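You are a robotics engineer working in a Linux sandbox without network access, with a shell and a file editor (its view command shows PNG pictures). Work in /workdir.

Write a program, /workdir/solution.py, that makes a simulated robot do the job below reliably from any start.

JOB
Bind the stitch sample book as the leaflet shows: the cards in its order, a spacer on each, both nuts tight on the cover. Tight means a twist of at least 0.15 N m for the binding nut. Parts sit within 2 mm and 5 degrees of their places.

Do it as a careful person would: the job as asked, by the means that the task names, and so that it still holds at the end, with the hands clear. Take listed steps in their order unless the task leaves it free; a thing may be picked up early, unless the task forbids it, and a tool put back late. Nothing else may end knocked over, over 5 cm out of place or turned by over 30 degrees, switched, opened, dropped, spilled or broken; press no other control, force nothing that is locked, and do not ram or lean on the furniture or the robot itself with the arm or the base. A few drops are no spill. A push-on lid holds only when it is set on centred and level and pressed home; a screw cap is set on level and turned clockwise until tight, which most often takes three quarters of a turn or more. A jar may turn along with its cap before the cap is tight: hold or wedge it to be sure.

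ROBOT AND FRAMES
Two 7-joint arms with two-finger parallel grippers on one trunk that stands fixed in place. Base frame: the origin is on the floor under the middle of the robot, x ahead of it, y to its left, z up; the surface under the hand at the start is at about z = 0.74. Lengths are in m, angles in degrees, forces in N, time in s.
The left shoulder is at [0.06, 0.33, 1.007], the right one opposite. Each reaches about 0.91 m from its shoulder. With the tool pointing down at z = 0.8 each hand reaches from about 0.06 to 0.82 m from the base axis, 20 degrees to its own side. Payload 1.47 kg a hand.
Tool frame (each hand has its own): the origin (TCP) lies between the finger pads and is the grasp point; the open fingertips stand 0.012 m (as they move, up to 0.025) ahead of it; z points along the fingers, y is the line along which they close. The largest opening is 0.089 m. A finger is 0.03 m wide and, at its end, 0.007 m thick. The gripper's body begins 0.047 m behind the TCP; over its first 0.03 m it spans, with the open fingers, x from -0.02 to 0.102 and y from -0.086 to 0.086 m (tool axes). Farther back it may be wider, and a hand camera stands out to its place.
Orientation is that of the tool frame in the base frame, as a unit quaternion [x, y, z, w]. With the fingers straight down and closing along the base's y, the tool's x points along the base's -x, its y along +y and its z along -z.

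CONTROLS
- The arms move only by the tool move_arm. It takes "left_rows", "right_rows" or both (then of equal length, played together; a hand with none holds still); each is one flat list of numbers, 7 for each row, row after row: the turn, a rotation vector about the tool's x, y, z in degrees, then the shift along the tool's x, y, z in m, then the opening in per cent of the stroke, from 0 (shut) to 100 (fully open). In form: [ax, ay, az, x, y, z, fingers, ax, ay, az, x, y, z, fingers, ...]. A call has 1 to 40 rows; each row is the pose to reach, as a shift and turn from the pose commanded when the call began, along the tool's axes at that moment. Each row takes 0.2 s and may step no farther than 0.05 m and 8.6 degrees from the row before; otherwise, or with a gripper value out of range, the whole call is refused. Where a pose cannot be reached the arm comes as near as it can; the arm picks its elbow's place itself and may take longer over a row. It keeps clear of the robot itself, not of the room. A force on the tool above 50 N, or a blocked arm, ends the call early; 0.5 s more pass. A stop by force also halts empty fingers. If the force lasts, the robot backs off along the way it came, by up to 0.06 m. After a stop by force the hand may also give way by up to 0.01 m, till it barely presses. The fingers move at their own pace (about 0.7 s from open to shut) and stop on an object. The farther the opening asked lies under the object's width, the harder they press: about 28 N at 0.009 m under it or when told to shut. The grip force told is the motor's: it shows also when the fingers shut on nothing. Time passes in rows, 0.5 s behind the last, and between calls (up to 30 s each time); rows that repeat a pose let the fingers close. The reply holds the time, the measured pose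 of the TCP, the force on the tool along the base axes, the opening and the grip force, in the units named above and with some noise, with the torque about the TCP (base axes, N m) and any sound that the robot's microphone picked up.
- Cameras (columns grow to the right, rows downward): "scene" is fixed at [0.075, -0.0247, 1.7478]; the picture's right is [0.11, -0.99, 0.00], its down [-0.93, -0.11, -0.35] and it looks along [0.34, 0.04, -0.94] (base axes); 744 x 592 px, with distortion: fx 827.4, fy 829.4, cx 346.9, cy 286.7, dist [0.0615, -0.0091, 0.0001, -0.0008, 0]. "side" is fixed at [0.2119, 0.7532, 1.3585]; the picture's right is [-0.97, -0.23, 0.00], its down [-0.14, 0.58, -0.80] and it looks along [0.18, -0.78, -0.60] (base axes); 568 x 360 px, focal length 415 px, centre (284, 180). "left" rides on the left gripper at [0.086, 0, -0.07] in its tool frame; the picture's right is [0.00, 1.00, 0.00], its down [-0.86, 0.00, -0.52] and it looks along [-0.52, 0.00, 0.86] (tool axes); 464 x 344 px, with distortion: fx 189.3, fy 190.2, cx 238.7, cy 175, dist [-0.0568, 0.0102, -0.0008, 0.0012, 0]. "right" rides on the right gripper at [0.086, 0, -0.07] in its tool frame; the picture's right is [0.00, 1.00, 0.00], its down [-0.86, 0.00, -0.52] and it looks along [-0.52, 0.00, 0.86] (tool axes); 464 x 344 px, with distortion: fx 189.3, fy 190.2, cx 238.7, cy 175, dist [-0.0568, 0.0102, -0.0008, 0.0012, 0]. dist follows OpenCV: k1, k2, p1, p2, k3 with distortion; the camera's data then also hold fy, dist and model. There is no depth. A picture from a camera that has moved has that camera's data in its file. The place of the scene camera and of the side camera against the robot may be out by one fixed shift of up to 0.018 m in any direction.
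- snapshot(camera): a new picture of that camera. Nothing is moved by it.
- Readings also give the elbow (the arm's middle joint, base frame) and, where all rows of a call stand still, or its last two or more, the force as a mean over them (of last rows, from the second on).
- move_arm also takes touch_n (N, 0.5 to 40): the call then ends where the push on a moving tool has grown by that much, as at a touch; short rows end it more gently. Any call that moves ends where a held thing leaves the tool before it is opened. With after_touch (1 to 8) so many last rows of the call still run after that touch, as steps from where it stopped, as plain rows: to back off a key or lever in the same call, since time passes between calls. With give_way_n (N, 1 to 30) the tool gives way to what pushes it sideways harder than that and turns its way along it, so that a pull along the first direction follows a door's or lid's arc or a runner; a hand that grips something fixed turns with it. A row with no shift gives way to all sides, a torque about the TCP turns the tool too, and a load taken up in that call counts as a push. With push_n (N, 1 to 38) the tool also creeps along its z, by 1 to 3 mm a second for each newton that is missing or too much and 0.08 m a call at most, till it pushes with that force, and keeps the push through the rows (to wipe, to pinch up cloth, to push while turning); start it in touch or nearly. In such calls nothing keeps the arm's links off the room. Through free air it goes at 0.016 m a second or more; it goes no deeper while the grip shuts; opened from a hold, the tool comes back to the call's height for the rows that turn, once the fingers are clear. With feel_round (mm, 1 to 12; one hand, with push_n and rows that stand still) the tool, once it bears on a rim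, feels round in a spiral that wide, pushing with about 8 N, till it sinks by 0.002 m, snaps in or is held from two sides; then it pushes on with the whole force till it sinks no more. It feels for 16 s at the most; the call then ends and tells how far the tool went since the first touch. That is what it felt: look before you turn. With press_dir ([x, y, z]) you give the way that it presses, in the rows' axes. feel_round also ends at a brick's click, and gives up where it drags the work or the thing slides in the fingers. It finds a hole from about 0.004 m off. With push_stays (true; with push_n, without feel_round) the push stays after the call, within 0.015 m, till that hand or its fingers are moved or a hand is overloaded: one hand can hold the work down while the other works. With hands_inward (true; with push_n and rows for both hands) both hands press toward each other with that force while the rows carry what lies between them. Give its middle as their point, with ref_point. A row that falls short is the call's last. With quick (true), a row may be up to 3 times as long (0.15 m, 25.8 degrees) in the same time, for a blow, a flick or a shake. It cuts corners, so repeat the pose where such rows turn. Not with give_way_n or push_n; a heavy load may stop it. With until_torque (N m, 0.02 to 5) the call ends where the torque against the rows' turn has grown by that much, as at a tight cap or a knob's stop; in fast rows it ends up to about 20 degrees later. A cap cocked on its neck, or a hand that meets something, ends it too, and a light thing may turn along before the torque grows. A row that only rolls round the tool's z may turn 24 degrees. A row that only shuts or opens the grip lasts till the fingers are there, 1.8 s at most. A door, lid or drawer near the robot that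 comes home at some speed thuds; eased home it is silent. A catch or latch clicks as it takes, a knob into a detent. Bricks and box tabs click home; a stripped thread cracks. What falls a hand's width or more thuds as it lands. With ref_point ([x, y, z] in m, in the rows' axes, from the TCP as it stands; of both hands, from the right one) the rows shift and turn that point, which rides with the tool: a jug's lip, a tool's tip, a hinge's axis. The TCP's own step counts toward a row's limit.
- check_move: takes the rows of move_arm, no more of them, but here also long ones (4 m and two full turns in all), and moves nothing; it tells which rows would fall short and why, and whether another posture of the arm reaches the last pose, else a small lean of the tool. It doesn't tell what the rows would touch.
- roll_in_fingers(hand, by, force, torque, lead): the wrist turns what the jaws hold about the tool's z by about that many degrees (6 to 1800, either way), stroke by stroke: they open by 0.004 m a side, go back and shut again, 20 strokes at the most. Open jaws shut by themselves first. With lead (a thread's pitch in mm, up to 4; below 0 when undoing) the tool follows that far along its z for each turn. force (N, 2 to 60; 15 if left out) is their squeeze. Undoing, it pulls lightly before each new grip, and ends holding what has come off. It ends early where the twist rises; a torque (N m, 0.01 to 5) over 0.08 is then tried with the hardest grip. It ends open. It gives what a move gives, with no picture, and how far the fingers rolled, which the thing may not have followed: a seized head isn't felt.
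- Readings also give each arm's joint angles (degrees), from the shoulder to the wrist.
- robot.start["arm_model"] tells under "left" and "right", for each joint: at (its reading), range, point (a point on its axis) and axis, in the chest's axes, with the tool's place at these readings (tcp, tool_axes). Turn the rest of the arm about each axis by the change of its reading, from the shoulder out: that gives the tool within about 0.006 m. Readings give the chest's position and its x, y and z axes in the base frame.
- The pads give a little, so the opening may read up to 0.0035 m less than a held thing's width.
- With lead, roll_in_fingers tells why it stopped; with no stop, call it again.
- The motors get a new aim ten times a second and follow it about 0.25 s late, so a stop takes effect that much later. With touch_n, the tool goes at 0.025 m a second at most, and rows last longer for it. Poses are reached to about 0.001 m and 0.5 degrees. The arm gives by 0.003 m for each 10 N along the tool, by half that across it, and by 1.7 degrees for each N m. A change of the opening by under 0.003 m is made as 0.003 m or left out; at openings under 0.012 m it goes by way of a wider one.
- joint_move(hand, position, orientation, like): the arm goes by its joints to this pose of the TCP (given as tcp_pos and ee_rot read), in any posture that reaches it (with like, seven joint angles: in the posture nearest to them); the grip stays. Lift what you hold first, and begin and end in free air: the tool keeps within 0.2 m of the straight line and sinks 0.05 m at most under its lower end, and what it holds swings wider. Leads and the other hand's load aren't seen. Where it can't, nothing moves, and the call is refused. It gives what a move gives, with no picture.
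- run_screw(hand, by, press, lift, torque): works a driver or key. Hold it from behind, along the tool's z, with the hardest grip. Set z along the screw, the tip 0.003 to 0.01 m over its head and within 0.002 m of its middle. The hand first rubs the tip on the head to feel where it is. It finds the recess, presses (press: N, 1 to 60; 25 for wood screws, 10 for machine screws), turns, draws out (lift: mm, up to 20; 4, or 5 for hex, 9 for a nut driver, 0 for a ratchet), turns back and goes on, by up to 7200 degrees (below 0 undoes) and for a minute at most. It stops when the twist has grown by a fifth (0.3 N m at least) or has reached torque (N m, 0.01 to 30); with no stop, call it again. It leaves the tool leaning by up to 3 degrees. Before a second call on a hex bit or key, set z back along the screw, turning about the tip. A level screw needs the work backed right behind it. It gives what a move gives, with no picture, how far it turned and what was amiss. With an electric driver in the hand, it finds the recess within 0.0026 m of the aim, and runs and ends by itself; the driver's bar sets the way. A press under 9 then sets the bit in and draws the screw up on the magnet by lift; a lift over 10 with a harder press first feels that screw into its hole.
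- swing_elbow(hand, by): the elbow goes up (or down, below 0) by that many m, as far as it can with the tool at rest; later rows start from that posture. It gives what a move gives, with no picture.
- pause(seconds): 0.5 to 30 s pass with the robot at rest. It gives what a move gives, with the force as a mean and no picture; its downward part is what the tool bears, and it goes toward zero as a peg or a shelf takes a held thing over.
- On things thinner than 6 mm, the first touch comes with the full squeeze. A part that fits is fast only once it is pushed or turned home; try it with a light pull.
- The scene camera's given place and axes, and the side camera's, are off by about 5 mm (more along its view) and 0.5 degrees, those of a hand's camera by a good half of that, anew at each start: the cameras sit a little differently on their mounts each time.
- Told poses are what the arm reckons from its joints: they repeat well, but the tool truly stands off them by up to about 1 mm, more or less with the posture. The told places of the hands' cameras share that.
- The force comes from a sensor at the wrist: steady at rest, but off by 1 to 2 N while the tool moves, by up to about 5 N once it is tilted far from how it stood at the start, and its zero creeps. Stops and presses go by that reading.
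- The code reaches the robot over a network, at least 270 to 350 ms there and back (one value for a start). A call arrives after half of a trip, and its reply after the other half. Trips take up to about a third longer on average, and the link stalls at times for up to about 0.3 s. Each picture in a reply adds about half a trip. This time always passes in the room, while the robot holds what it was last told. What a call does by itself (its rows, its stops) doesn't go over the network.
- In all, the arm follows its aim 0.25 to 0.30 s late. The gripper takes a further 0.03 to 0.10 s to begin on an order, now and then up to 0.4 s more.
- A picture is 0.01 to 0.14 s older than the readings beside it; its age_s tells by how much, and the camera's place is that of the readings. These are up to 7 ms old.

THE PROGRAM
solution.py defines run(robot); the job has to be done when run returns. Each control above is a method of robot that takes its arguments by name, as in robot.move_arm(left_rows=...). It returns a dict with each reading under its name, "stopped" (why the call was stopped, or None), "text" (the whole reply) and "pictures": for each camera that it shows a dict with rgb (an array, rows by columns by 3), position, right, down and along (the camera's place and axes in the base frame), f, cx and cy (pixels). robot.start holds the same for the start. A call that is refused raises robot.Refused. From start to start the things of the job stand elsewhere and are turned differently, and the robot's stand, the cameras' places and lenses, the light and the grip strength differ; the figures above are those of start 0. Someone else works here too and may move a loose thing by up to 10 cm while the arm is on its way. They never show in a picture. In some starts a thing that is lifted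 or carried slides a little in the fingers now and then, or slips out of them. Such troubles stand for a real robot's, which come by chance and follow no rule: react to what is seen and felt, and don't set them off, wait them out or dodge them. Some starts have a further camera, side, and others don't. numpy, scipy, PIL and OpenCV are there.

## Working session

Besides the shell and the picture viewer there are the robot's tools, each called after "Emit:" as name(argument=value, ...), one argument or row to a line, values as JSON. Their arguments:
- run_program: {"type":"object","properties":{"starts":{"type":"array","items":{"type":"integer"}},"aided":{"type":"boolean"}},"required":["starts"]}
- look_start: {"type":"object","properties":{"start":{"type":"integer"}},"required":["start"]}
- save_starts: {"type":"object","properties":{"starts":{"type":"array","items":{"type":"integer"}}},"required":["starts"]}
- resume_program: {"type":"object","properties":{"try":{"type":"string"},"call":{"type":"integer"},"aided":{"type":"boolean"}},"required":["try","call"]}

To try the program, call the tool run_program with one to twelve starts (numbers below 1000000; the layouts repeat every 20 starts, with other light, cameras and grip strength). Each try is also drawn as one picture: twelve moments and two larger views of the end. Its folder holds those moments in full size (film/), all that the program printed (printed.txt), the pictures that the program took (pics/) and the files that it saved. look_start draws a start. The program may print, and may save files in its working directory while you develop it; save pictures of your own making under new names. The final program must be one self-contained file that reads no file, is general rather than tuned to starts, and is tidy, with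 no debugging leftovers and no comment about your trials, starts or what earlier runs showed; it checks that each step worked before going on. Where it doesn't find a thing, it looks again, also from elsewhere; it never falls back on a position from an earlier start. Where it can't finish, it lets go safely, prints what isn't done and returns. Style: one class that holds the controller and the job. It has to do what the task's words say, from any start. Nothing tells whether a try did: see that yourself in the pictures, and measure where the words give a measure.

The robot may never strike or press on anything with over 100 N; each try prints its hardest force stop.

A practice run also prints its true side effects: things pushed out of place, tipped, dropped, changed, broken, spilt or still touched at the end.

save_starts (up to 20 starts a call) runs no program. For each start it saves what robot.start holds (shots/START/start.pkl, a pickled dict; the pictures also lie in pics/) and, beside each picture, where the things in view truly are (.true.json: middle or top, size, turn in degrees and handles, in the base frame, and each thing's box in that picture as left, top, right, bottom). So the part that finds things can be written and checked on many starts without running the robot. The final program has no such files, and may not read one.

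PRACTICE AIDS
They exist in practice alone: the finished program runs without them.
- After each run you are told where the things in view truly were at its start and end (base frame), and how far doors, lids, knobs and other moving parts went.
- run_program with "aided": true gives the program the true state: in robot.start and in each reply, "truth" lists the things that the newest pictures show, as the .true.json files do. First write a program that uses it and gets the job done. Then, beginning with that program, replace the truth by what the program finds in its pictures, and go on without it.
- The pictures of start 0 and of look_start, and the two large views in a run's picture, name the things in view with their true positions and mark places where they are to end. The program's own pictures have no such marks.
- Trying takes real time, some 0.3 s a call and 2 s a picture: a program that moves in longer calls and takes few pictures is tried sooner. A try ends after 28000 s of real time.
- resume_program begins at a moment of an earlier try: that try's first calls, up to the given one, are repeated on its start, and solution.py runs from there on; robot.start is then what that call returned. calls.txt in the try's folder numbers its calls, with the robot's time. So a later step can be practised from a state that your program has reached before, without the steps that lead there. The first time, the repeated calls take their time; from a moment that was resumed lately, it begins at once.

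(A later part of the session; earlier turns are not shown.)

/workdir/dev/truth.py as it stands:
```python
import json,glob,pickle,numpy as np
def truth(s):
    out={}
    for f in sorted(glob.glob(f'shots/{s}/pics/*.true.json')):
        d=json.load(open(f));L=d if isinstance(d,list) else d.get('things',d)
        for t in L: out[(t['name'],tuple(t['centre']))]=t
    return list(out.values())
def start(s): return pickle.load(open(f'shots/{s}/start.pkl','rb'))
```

View /workdir/v/a.png

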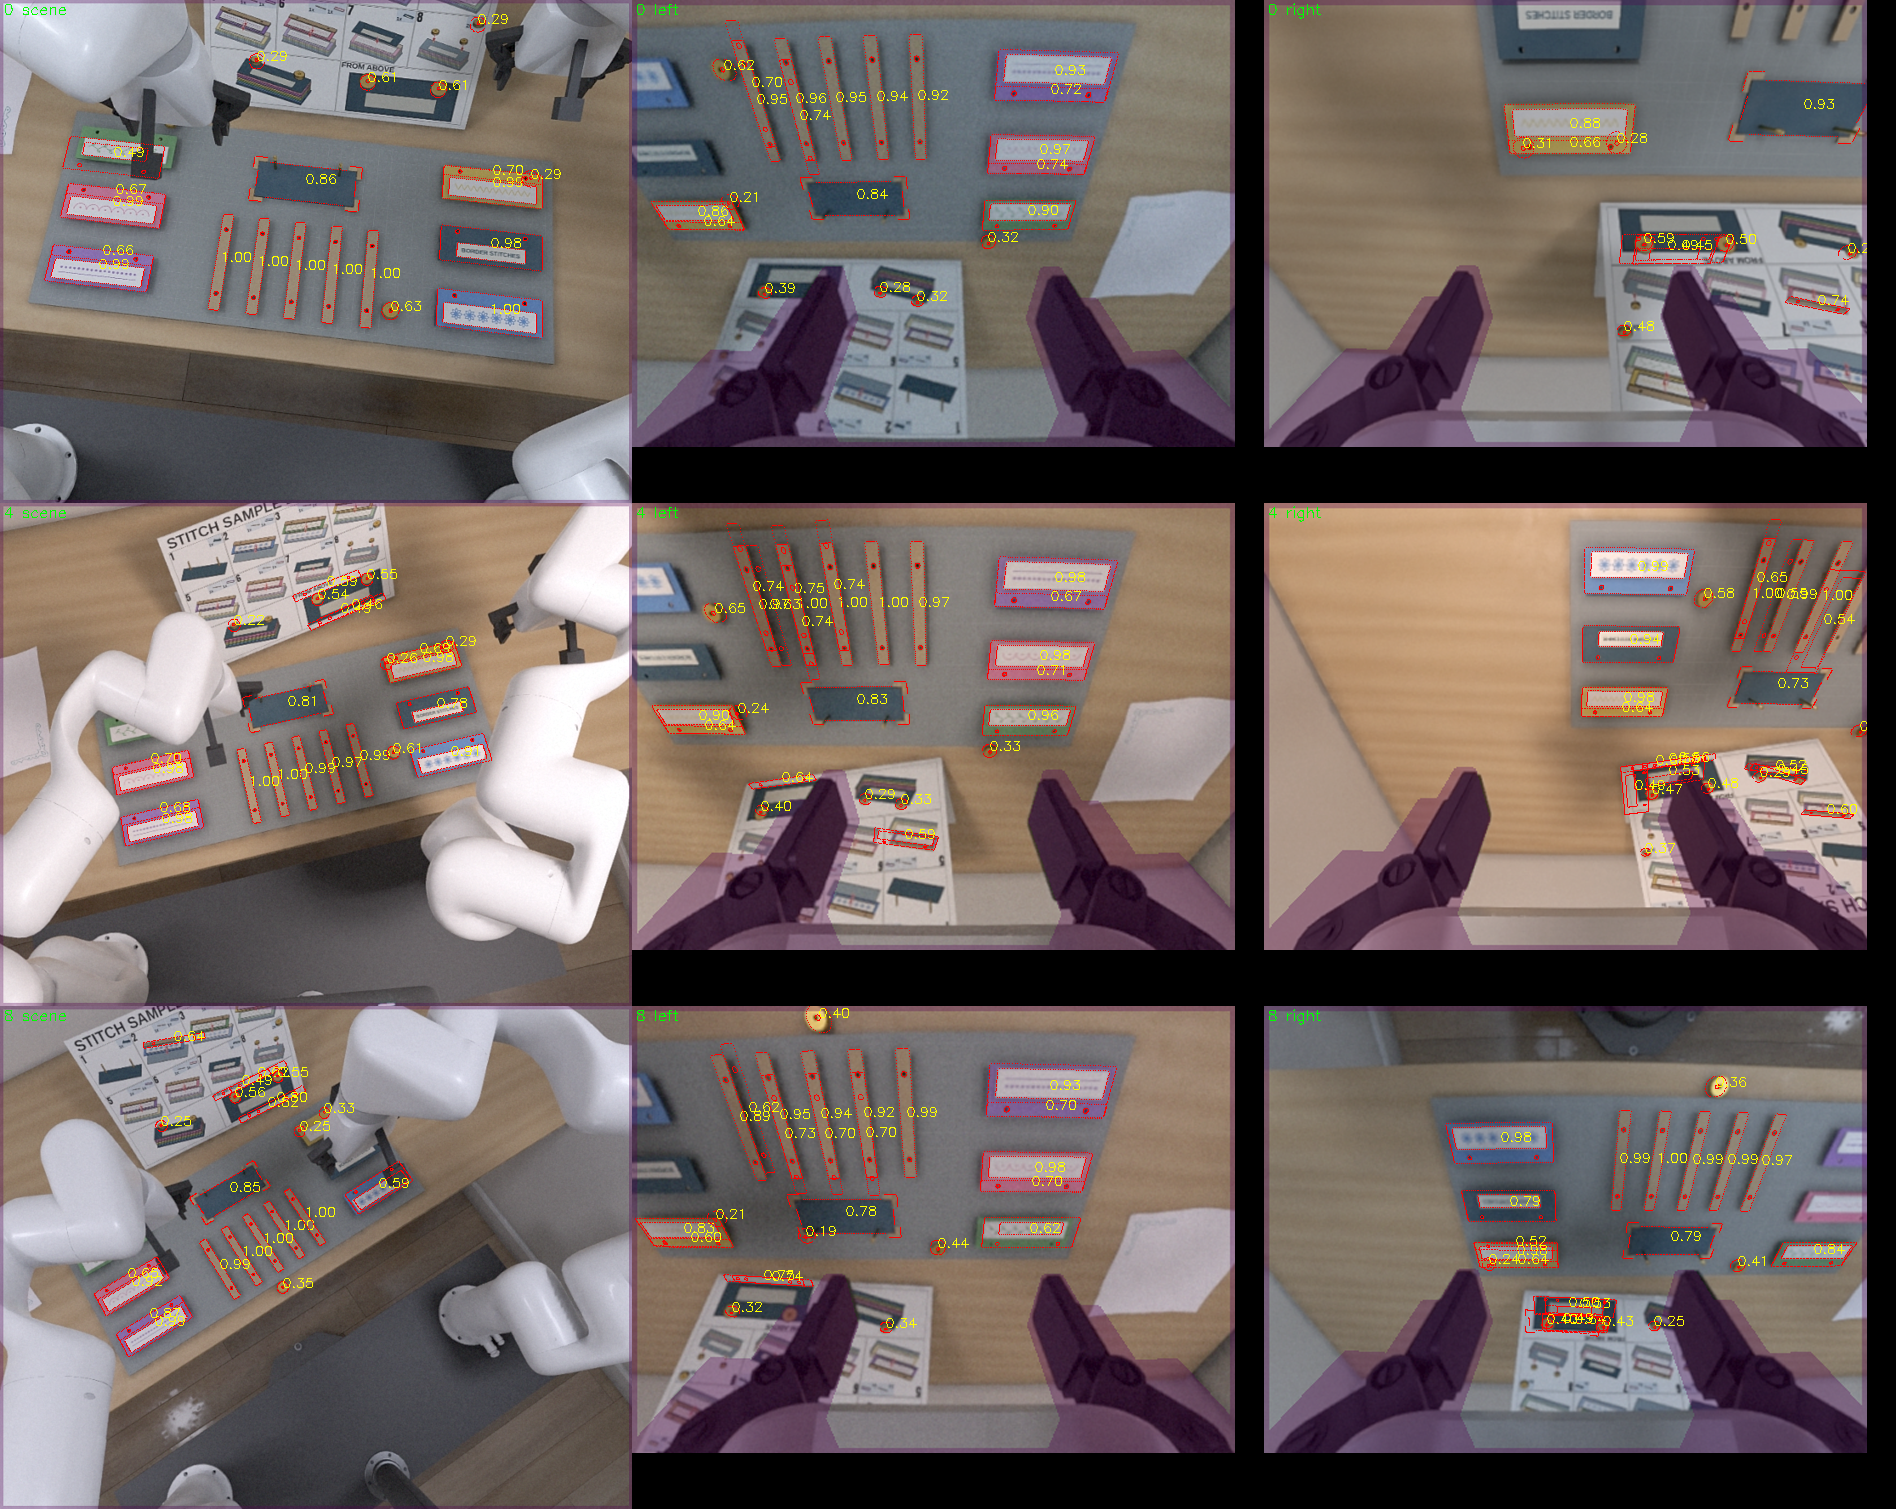

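```bash
cd /workdir; cut -c1-220 runs/003_start0/printed.txt | head -30; echo; cut -c1-220 runs/004_start0/printed.txt | head -30; echo; grep -E "down|over" runs/005_start0/printed.txt | cut -c1-200 | head -30; python3 - <<'EOF'
import sys;sys.path.insert(0,'dev')
from truth import *
for s in range(20):
    r=start(s);print(s,r['left_tcp_pos'],r['right_tcp_pos'],r['left_joint angles'][6],r['right_joint angles'][6],list(r['pictures']),r['chest position'])
EOF
```

```text
go left [0.35 0.4  1.05] err [ 0.7 -0.4  0.5] [-0.03  0.11 -0.09] None [-0.3, -0.3, -0.2] 0.0888 0.1 [21.1, -40.1, -24.7, 134.1, -15.6, 83.6, -146.6] 3.0 []
go right [ 0.45 -0.16  0.85] err [-0.6 -0.6 -0.2] [-0.11 -0.11  0.  ] None [-0.2, 0.0, 0.0] 0.0888 0.1 [-61.2, 34.6, 88.5, 133.2, -44.0, 55.0, -124.1] 5.0 []
pause [0.4497, -0.1604, 0.8501] [-0.001, 1.0, 0.0, 0.001] [-0.2, 0.0, -0.4] [0.01, -0.04, 0.0] 0.0888 0.1 6.9 None
pause [0.4496, -0.1604, 0.8501] [-0.001, 1.0, 0.0, 0.001] [0.0, 0.0, -0.4] [0.01, -0.01, 0.01] 0.0888 0.1 8.7 None
go right [ 0.45 -0.16  0.85] err [0.3 0.9 0.1] [-0.   -0.11  0.11] None [-0.5, 0.1, -0.3] 0.0888 0.0 [-60.8, 34.7, 88.3, 132.9, -44.0, 55.0, -124.2] 9.8 []
go right [ 0.45 -0.16  0.85] err [ 0.3 -0.2  0.2] [ 0.    0.23 -0.23] None [0.3, -0.1, -0.3] 0.0888 0.1 [-60.9, 34.7, 88.2, 132.8, -43.7, 55.2, -124.2] 10.8 []
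go right [ 0.45 -0.16  0.85] err [-0.5  0.5  0.1] [ 0.    0.11 -0.23] None [0.1, 0.0, 0.0] 0.0888 0.0 [-61.0, 34.7, 88.4, 133.0, -43.8, 55.1, -124.0] 12.0 []
go right [ 0.45 -0.16  0.85] err [-0.4 -0.7 -1. ] [-0.   -0.11  0.11] None [0.0, 0.0, -0.3] 0.0888 0.1 [-61.3, 34.7, 88.4, 133.3, -44.2, 54.8, -124.2] 13.1 []
small steps
0.0002 [0.4497, -0.1606, 0.8492] [-0.001, 1.0, 0.0, 0.001] [-0.1, 0.2, -0.2] [-0.03, -0.02, 0.01] 0.0888 0.0 14.1 None
0.0002 [0.4497, -0.1606, 0.8492] [-0.001, 1.0, 0.0, 0.001] [-0.3, 0.0, -0.2] [0.01, -0.04, 0.01] 0.0888 0.3 15.2 None
0.0002 [0.4497, -0.1606, 0.8492] [-0.001, 1.0, 0.0, 0.001] [-0.2, 0.1, -0.3] [-0.01, -0.04, 0.01] 0.0888 0.1 16.3 None
-0.0002 [0.4497, -0.1606, 0.8492] [-0.001, 1.0, 0.0, 0.001] [-0.1, 0.0, -0.1] [0.01, -0.02, 0.01] 0.0888 0.0 17.4 None
-0.0002 [0.4497, -0.1606, 0.8492] [-0.001, 1.0, 0.0, 0.001] [-0.1, 0.2, -0.2] [-0.02, -0.02, 0.01] 0.0888 0.0 18.4 None
0.0005 [0.4497, -0.1606, 0.8492] [-0.001, 1.0, 0.0, 0.001] [-0.2, 0.2, -0.2] [-0.03, -0.04, 0.01] 0.0888 0.0 19.5 None
-0.0005 [0.4497, -0.1606, 0.8492] [-0.001, 1.0, 0.0, 0.001] [-0.1, 0.0, -0.1] [0.01, -0.01, 0.01] 0.0888 0.0 20.6 None
0.001 [0.4489, -0.1608, 0.8488] [0.0, 1.0, 0.0, 0.001] [-0.2, -0.1, -0.3] [0.01, -0.03, 0.02] 0.0888 0.0 21.6 None
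-0.001 [0.4497, -0.1608, 0.8489] [-0.001, 1.0, 0.0, 0.001] [0.0, 0.0, -0.1] [0.01, 0.01, 0.01] 0.0888 0.0 22.7 None
rot0.1 [0.4497, -0.1608, 0.8489] [-0.001, 1.0, 0.0, 0.001] [0.0, 0.1, -0.3] [0.0, 0.0, 0.01] 0.0888 0.0 23.8 None
rot0.1 [0.4497, -0.1608, 0.8489] [-0.001, 1.0, 0.0, 0.001] [-0.2, 0.2, -0.2] [-0.02, -0.03, 0.01] 0.0888 0.1 24.9 None
rot-0.1 [0.4497, -0.1608, 0.8489] [-0.001, 1.0, 0.0, 0.001] [0.0, 0.2, 0.0] [-0.02, 0.0, 0.01] 0.0888 0.0 26.0 None
rot-0.1 [0.4497, -0.1608, 0.8489] [-0.001, 1.0, 0.0, 0.001] [-0.1, 0.0, -0.2] [0.0, -0.01, 0.01] 0.0888 0.0 27.1 None
rot0.3 [0.4497, -0.1608, 0.8489] [-0.001, 1.0, 0.0, 0.001] [-0.2, 0.1, -0.2] [-0.01, -0.03, 0.01] 0.0888 0.1 28.2 None
rot-0.3 [0.4497, -0.1608, 0.8489] [-0.001, 1.0, 0.0, 0.001] [-0.1, -0.2, -0.1] [0.03, -0.01, 0.01] 0.0888 0.1 29.2 None
descent in steps
down [0.4498, -0.1604, 0.8398] [-0.001, 1.0, 0.0, 0.001] [0.1, 0.0, -0.2] [0.01, 0.01, 0.01] 0.0888 0.1 30.3 None
down [0.4497, -0.1607, 0.8295] [-0.001, 1.0, 0.0, 0.001] [-0.2, 0.2, -0.1] [-0.02, -0.04, 0.01] 0.0888 0.0 31.4 None
down [0.4497, -0.1604, 0.8193] [0.0, 1.0, 0.0, 0.0] [-0.2, -0.1, -0.5] [0.02, -0.03, 0.01] 0.0888 0.0 32.4 None
down [0.4499, -0.16, 0.8095] [-0.001, 1.0, 0.0, 0.001] [-0.3, -0.2, -0.1] [0.02, -0.04, 0.01] 0.0888 0.1 33.5 None
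go right [ 0.45 -0.16  0.78] err [ 0.4 -0.5  0.7] [0.   0.   0.08] None [-0.2, -0.2, 0.1] 0.0888 0.1 [-37.4, 23.4, 59.0, 136.3, -35.0, 36.4, -41.3] 37.6 []

go left [0.35 0.4  1.05] err [ 0.7 -0.4  0.5] [-0.03  0.11 -0.09] None [-0.3, -0.3, -0.2] 0.0888 0.1 [21.1, -40.1, -24.7, 134.1, -15.6, 83.6, -146.6] 3.0 []
go right [ 0.52 -0.02  0.85] err [ 0.5  0.  -0.2] [-0.08  0.08 -0.32] None [0.0, 0.0, 0.0] 0.0888 0.1 [-11.9, 36.5, 54.3, 103.9, -34.7, 58.1, -33.2] 6.2 []
A [ 0.  0. 10.] [-0.4 -0.5 -0.2] [-0.1  0.1 -0.3] [-11.6, 37.2, 53.7, 104.6, -35.6, 56.8, -32.9]
A [0. 0. 0.] [-0.4 -0.7 -0.3] [-0.1  0.1 -0.2] [-12.0, 36.2, 54.4, 104.3, -34.6, 57.8, -33.4]
A [ 0.  0. 10.] [ 0.2 -0.2 -0.3] [-0.1  0.1 -0.3] [-11.3, 37.2, 53.5, 104.4, -35.4, 56.8, -33.0]
A [0. 0. 0.] [-0.1 -0.4  0.3] [-0.1  0.1 -0.2] [-11.8, 36.3, 54.1, 104.2, -34.5, 57.7, -33.5]
A [ 0.  0. 10.] [ 0.7 -0.6 -0.4] [-0.1  0.1 -0.3] [-11.2, 37.0, 53.3, 104.5, -35.3, 56.7, -33.0]
A [0. 0. 0.] [ 0.4 -0.8 -0.5] [-0.1  0.1 -0.2] [-11.7, 36.1, 54.0, 104.2, -34.3, 57.7, -33.6]
slow [ 0.  0. 10.] [ 0.1 -0.4  0. ] [-0.1  0.1 -0.2] [-11.1, 37.0, 53.1, 104.5, -35.1, 56.6, -33.1]
slow [0. 0. 0.] [ 0.1 -0.9 -0.4] [-0.1  0.1 -0.2] [-11.6, 36.0, 53.9, 104.3, -34.2, 57.6, -33.7]
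slow [ 0.  0. 10.] [ 0.3 -0.2  0.3] [-0.1  0.1 -0.3] [-11.0, 36.9, 52.9, 104.5, -35.0, 56.6, -33.2]
slow [0. 0. 0.] [-0.  -0.5 -0.6] [-0.1  0.1 -0.2] [-11.5, 35.9, 53.7, 104.2, -34.0, 57.6, -33.8]
touch [ 0.  0. 10.] [-0.1 -0.2  0.1] [-0.1  0.1 -0.2] [-10.9, 36.8, 52.8, 104.5, -34.8, 56.5, -33.3]
touch [0. 0. 0.] [ 0.2 -0.4 -0.9] [-0.1  0.1 -0.2] [-11.4, 35.8, 53.6, 104.2, -33.8, 57.6, -33.9]
touch [ 0.  0. 10.] [ 0.4 -0.4  0.1] [-0.1  0.1 -0.2] [-11.6, 37.4, 53.8, 104.5, -35.8, 56.9, -32.7]
touch [0. 0. 0.] [-0.  -1.  -0.5] [-0.1  0.1 -0.2] [-12.2, 36.4, 54.6, 104.2, -34.8, 57.9, -33.3]
creep [0.  0.3 0. ] [-0.  -0.2 -0.4] [-0.1  0.1 -0.2] [-12.1, 36.5, 54.5, 104.0, -34.8, 58.1, -33.4]
creep [0.  0.6 0. ] [ 0.1 -0.5 -0.4] [-0.1  0.1 -0.2] [-12.1, 36.5, 54.5, 104.0, -34.8, 58.0, -33.4]
creep [0.  0.9 0. ] [ 0.1 -0.8 -0.4] [-0.1  0.1 -0.2] [-12.1, 36.5, 54.5, 104.0, -34.8, 58.0, -33.4]
creep [0.  1.2 0. ] [ 0.1 -1.1 -0.4] [-0.1  0.1 -0.2] [-12.1, 36.5, 54.5, 104.0, -34.8, 58.0, -33.4]
creep [0.  1.5 0. ] [ 0.2 -0.5 -0.5] [-0.1  0.1 -0.2] [-11.9, 36.7, 54.4, 103.7, -34.8, 58.1, -33.4]
creep [0.  1.8 0. ] [ 0.2 -0.8 -0.5] [-0.1  0.1 -0.2] [-11.9, 36.6, 54.4, 103.7, -34.8, 58.1, -33.4]
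creep [0.  2.1 0. ] [ 0.2 -1.1 -0.5] [-0.1  0.1 -0.2] [-11.9, 36.6, 54.4, 103.7, -34.8, 58.1, -33.4]
creep [0.  2.4 0. ] [ 0.4 -0.3 -0.5] [-0.1  0.1 -0.2] [-11.8, 36.8, 54.3, 103.5, -34.9, 58.2, -33.5]
hop [0.  2.7 0. ] [-0.3 -0.4 -0.4] [-0.1  0.1 -0.3] [-11.9, 36.7, 54.3, 103.6, -34.8, 58.2, -33.6]
hop [0. 3. 0.] [-0.3 -0.8 -0.1] [-0.1  0.1 -0.3] [-11.9, 36.7, 54.3, 103.6, -34.8, 58.1, -33.6]
hop [0.  3.3 0. ] [ 0.   0.1 -0.3] [-0.1  0.1 -0.2] [-11.7, 36.9, 54.2, 103.3, -34.8, 58.2, -33.6]
hop [0.  3.6 0. ] [ 0.1 -0.4 -0.4] [-0.1  0.1 -0.2] [-11.7, 36.8, 54.1, 103.3, -34.8, 58.2, -33.6]
hop [0.  3.9 0. ] [ 0.3 -0.4 -0.4] [-0.1  0.1 -0.3] [-11.6, 36.9, 54.1, 103.3, -34.8, 58.2, -33.7]
hop [0.  4.2 0. ] [ 0.3 -0.6 -0.3] [-0.1  0.1 -0.2] [-11.6, 36.9, 54.0, 103.2, -34.8, 58.3, -33.7]

over r [0.5223 0.0104 0.8136] [-0.7  0.4 -0.1]  [-0.4, 0.0, -0.6] [0.0, -0.06, 0.0] 0.056 11.8 22.0 
down 0.7697 r [0.5227 0.0101 0.7716] [-0.3  0.1  1.9] stopped in row 22 (right hand): the force on the tool changed by as mu [0.1, 0.2, 0.0] [-0.04, 0.0, 0.01] 0.056 12.1 28.0 
over r [0.543  0.0111 0.8171] [0.  1.1 0. ]  [0.3, -0.2, 0.0] [0.04, 0.03, 0.01] 0.016 13.0 49.7 
down 0.7761 r [0.5428 0.01   0.7809] [-0.2  0.   4.8] stopped in row 21 (right hand): the force on the tool changed by as mu [-0.2, -0.1, 0.6] [0.01, -0.02, 0.01] 0.016 13.8 55.3 
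over l [0.5231 0.0101 0.8139] [0.1 0.1 0.2]  [-0.5, 0.1, -0.1] [0.0, -0.09, 0.0] 0.056 12.2 78.4 
down 0.7757 l [0.5235 0.0099 0.7772] [ 0.5 -0.1  1.5]  [-0.7, 0.2, 1.6] [0.0, -0.06, 0.0] 0.056 12.1 83.8 
over l [0.5428 0.01   0.8172] [-0.2  0.   0.1]  [-0.3, -0.1, 0.0] [0.0, -0.04, -0.01] 0.016 14.0 105.5 
down 0.7821 l [0.543  0.0096 0.787 ] [ 0.  -0.4  4.9] stopped in row 18 (left hand): the force on the tool changed by as muc [-0.3, -0.1, 0.4] [0.05, -0.02, 0.0] 0.016 13.8 110.3 
over r [0.523  0.0101 0.8135] [ 0.   0.1 -0.2]  [-0.2, -0.4, -0.5] [0.06, -0.06, 0.01] 0.0564 13.8 134.2 
down 0.7817 r [0.5233 0.0104 0.7838] [0.3 0.4 2.1] stopped in row 16 (right hand): the force on the tool changed by as mu [-0.4, -0.5, 0.7] [0.03, -0.07, 0.02] 0.0564 13.8 139.0 
over r [0.5425 0.0103 0.8174] [-0.5  0.3  0.3]  [0.1, -0.3, -0.1] [0.04, 0.03, 0.01] 0.016 14.0 160.4 
down 0.7881 r [0.543  0.0103 0.8056] [ 0.   0.3 17.5] stopped in row 8 (right hand): the force on the tool changed by as muc [-0.3, 0.0, 0.1] [-0.01, -0.04, 0.01] 0.016 14.0 163.3 
over l [0.5227 0.0096 0.8135] [-0.3 -0.4 -0.2]  [-0.8, -0.7, -0.5] [0.09, -0.12, -0.01] 0.056 13.8 186.6 
down 0.7877 l [0.523  0.0098 0.8022] [ 0.  -0.2 14.5] stopped in row 8 (left hand): the force on the tool changed by as much [-0.7, -0.4, -0.5] [0.06, -0.1, -0.01] 0.056 13.7 189.4 
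over l [0.5427 0.01   0.8162] [-0.3  0.  -0.9]  [-0.7, -0.5, -0.5] [0.07, -0.1, -0.01] 0.016 13.5 211.2 
down 0.7941 l [0.5432 0.0099 0.7989] [ 0.2 -0.1  4.8] stopped in row 12 (left hand): the force on the tool changed by as muc [-0.7, -0.5, 0.2] [0.06, -0.05, -0.02] 0.016 13.8 214.9 
over l [0.5234 0.0101 0.814 ] [0.4 0.1 0.3]  [-0.6, -0.9, -0.4] [0.09, -0.08, 0.0] 0.056 13.2 235.4 
down 0.7937 l [0.5236 0.0103 0.8014] [0.6 0.3 7.7] stopped in row 9 (left hand): the force on the tool changed by as much [-0.6, -0.8, 0.0] [0.09, -0.08, -0.02] 0.056 12.6 238.5 
over l [0.5423 0.0094 0.8174] [-0.7 -0.6  0.3]  [-0.8, -1.2, -0.4] [0.17, -0.11, 0.0] 0.016 13.8 260.0 
down 0.8001 l [0.543  0.01   0.8048] [0.  0.  4.7] stopped in row 8 (left hand): the force on the tool changed by as much [-0.6, -0.8, 0.2] [0.14, -0.06, -0.01] 0.016 13.5 262.9 
over r [0.5228 0.0097 0.8133] [-0.2 -0.3 -0.4]  [-0.1, 0.0, 0.1] [0.02, -0.02, 0.01] 0.056 13.5 286.1 
down 0.7997 r [0.5232 0.0106 0.8014] [0.2 0.6 1.7] stopped in row 7 (right hand): the force on the tool changed by as muc [0.0, -0.1, 0.9] [0.01, -0.04, 0.01] 0.056 13.5 289.2 
[('spacer strip', [0.543, 0.01, 0.778], 90.0, 0), ('sample card', [0.522, 0.01, 0.777], -90.0, 0), ('front cover', [0.522, 0.01, 0.781], -90.0, 0)]
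0 [0.4378, 0.1509, 1.0521] [0.5841, -0.2704, 0.9957] -152.0 -147.2 ['scene', 'right', 'left', 'side'] [-0.0001, 0.0002, 1.007]
1 [0.4456, 0.1248, 0.9831] [0.4347, -0.2914, 1.0025] -150.8 -149.7 ['scene', 'right', 'left', 'side'] [-0.0, 0.0, 1.0069]
2 [0.4588, 0.0605, 1.017] [0.4714, -0.3514, 1.0288] -145.9 153.5 ['scene', 'right', 'left', 'side'] [-0.0001, 0.0, 1.0068]
3 [0.43, 0.1713, 1.07] [0.418, -0.199, 1.0685] -153.4 -139.1 ['scene', 'right', 'left', 'side'] [0.0, 0.0001, 1.0067]
4 [0.3887, 0.0488, 1.0483] [0.398, -0.4606, 1.0869] -140.2 144.6 ['scene', 'right', 'left', 'side'] [-0.0002, 0.0, 1.0069]
5 [0.521, 0.083, 1.054] [0.4654, -0.4401, 1.0458] -149.0 148.8 ['scene', 'right', 'left', 'side'] [-0.0, 0.0001, 1.0071]
6 [0.4604, 0.0454, 0.983] [0.4698, -0.443, 1.057] -143.8 155.6 ['scene', 'right', 'left', 'side'] [0.0002, 0.0, 1.0068]
7 [0.4475, 0.1183, 1.0092] [0.4291, -0.3175, 1.0207] -150.1 153.9 ['scene', 'right', 'left', 'side'] [-0.0, 0.0001, 1.007]
8 [0.4821, 0.1176, 1.0207] [0.4083, -0.2178, 1.0544] -153.4 -138.6 ['scene', 'right', 'left', 'side'] [-0.0001, -0.0001, 1.007]
9 [0.4404, 0.1422, 1.0379] [0.4857, -0.3431, 1.0284] -151.6 154.9 ['scene', 'right', 'left', 'side'] [-0.0, -0.0, 1.0072]
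10 [0.4236, 0.1856, 1.0844] [0.4116, -0.211, 1.0813] -154.4 -139.4 ['scene', 'right', 'left', 'side'] [0.0, -0.0001, 1.0069]
11 [0.3854, 0.0733, 1.0674] [0.3728, -0.2738, 1.0823] -141.4 -139.3 ['scene', 'right', 'left', 'side'] [0.0, -0.0002, 1.0069]
12 [0.444, 0.131, 1.0378] [0.4625, -0.2458, 0.9817] -149.3 -150.4 ['scene', 'right', 'left', 'side'] [-0.0001, -0.0001, 1.0069]
13 [0.4647, 0.2638, 0.9818] [0.4369, -0.1529, 1.0637] -144.9 -140.1 ['scene', 'right', 'left', 'side'] [0.0001, -0.0, 1.0069]
14 [0.4944, -0.005, 1.0653] [0.4306, -0.3154, 1.0536] -139.3 156.0 ['scene', 'right', 'left', 'side'] [0.0001, -0.0001, 1.0071]
15 [0.4983, 0.0842, 1.0042] [0.4778, -0.3415, 1.0029] -148.9 -158.0 ['scene', 'right', 'left', 'side'] [0.0, 0.0001, 1.0069]
16 [0.4626, 0.0042, 1.0273] [0.4511, -0.4478, 1.0509] -139.9 150.5 ['scene', 'right', 'left', 'side'] [0.0002, 0.0001, 1.0071]
17 [0.4179, 0.1988, 1.0461] [0.4316, -0.1679, 1.018] -154.9 -140.1 ['scene', 'right', 'left', 'side'] [-0.0001, -0.0001, 1.0071]
18 [0.4397, 0.143, 1.0142] [0.4043, -0.2253, 1.0898] -151.7 -138.8 ['scene', 'right', 'left', 'side'] [-0.0001, 0.0001, 1.0071]
19 [0.4625, -0.0202, 1.0119] [0.4134, -0.402, 1.0902] -136.1 146.4 ['scene', 'right', 'left', 'side'] [-0.0002, 0.0001, 1.0072]
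```

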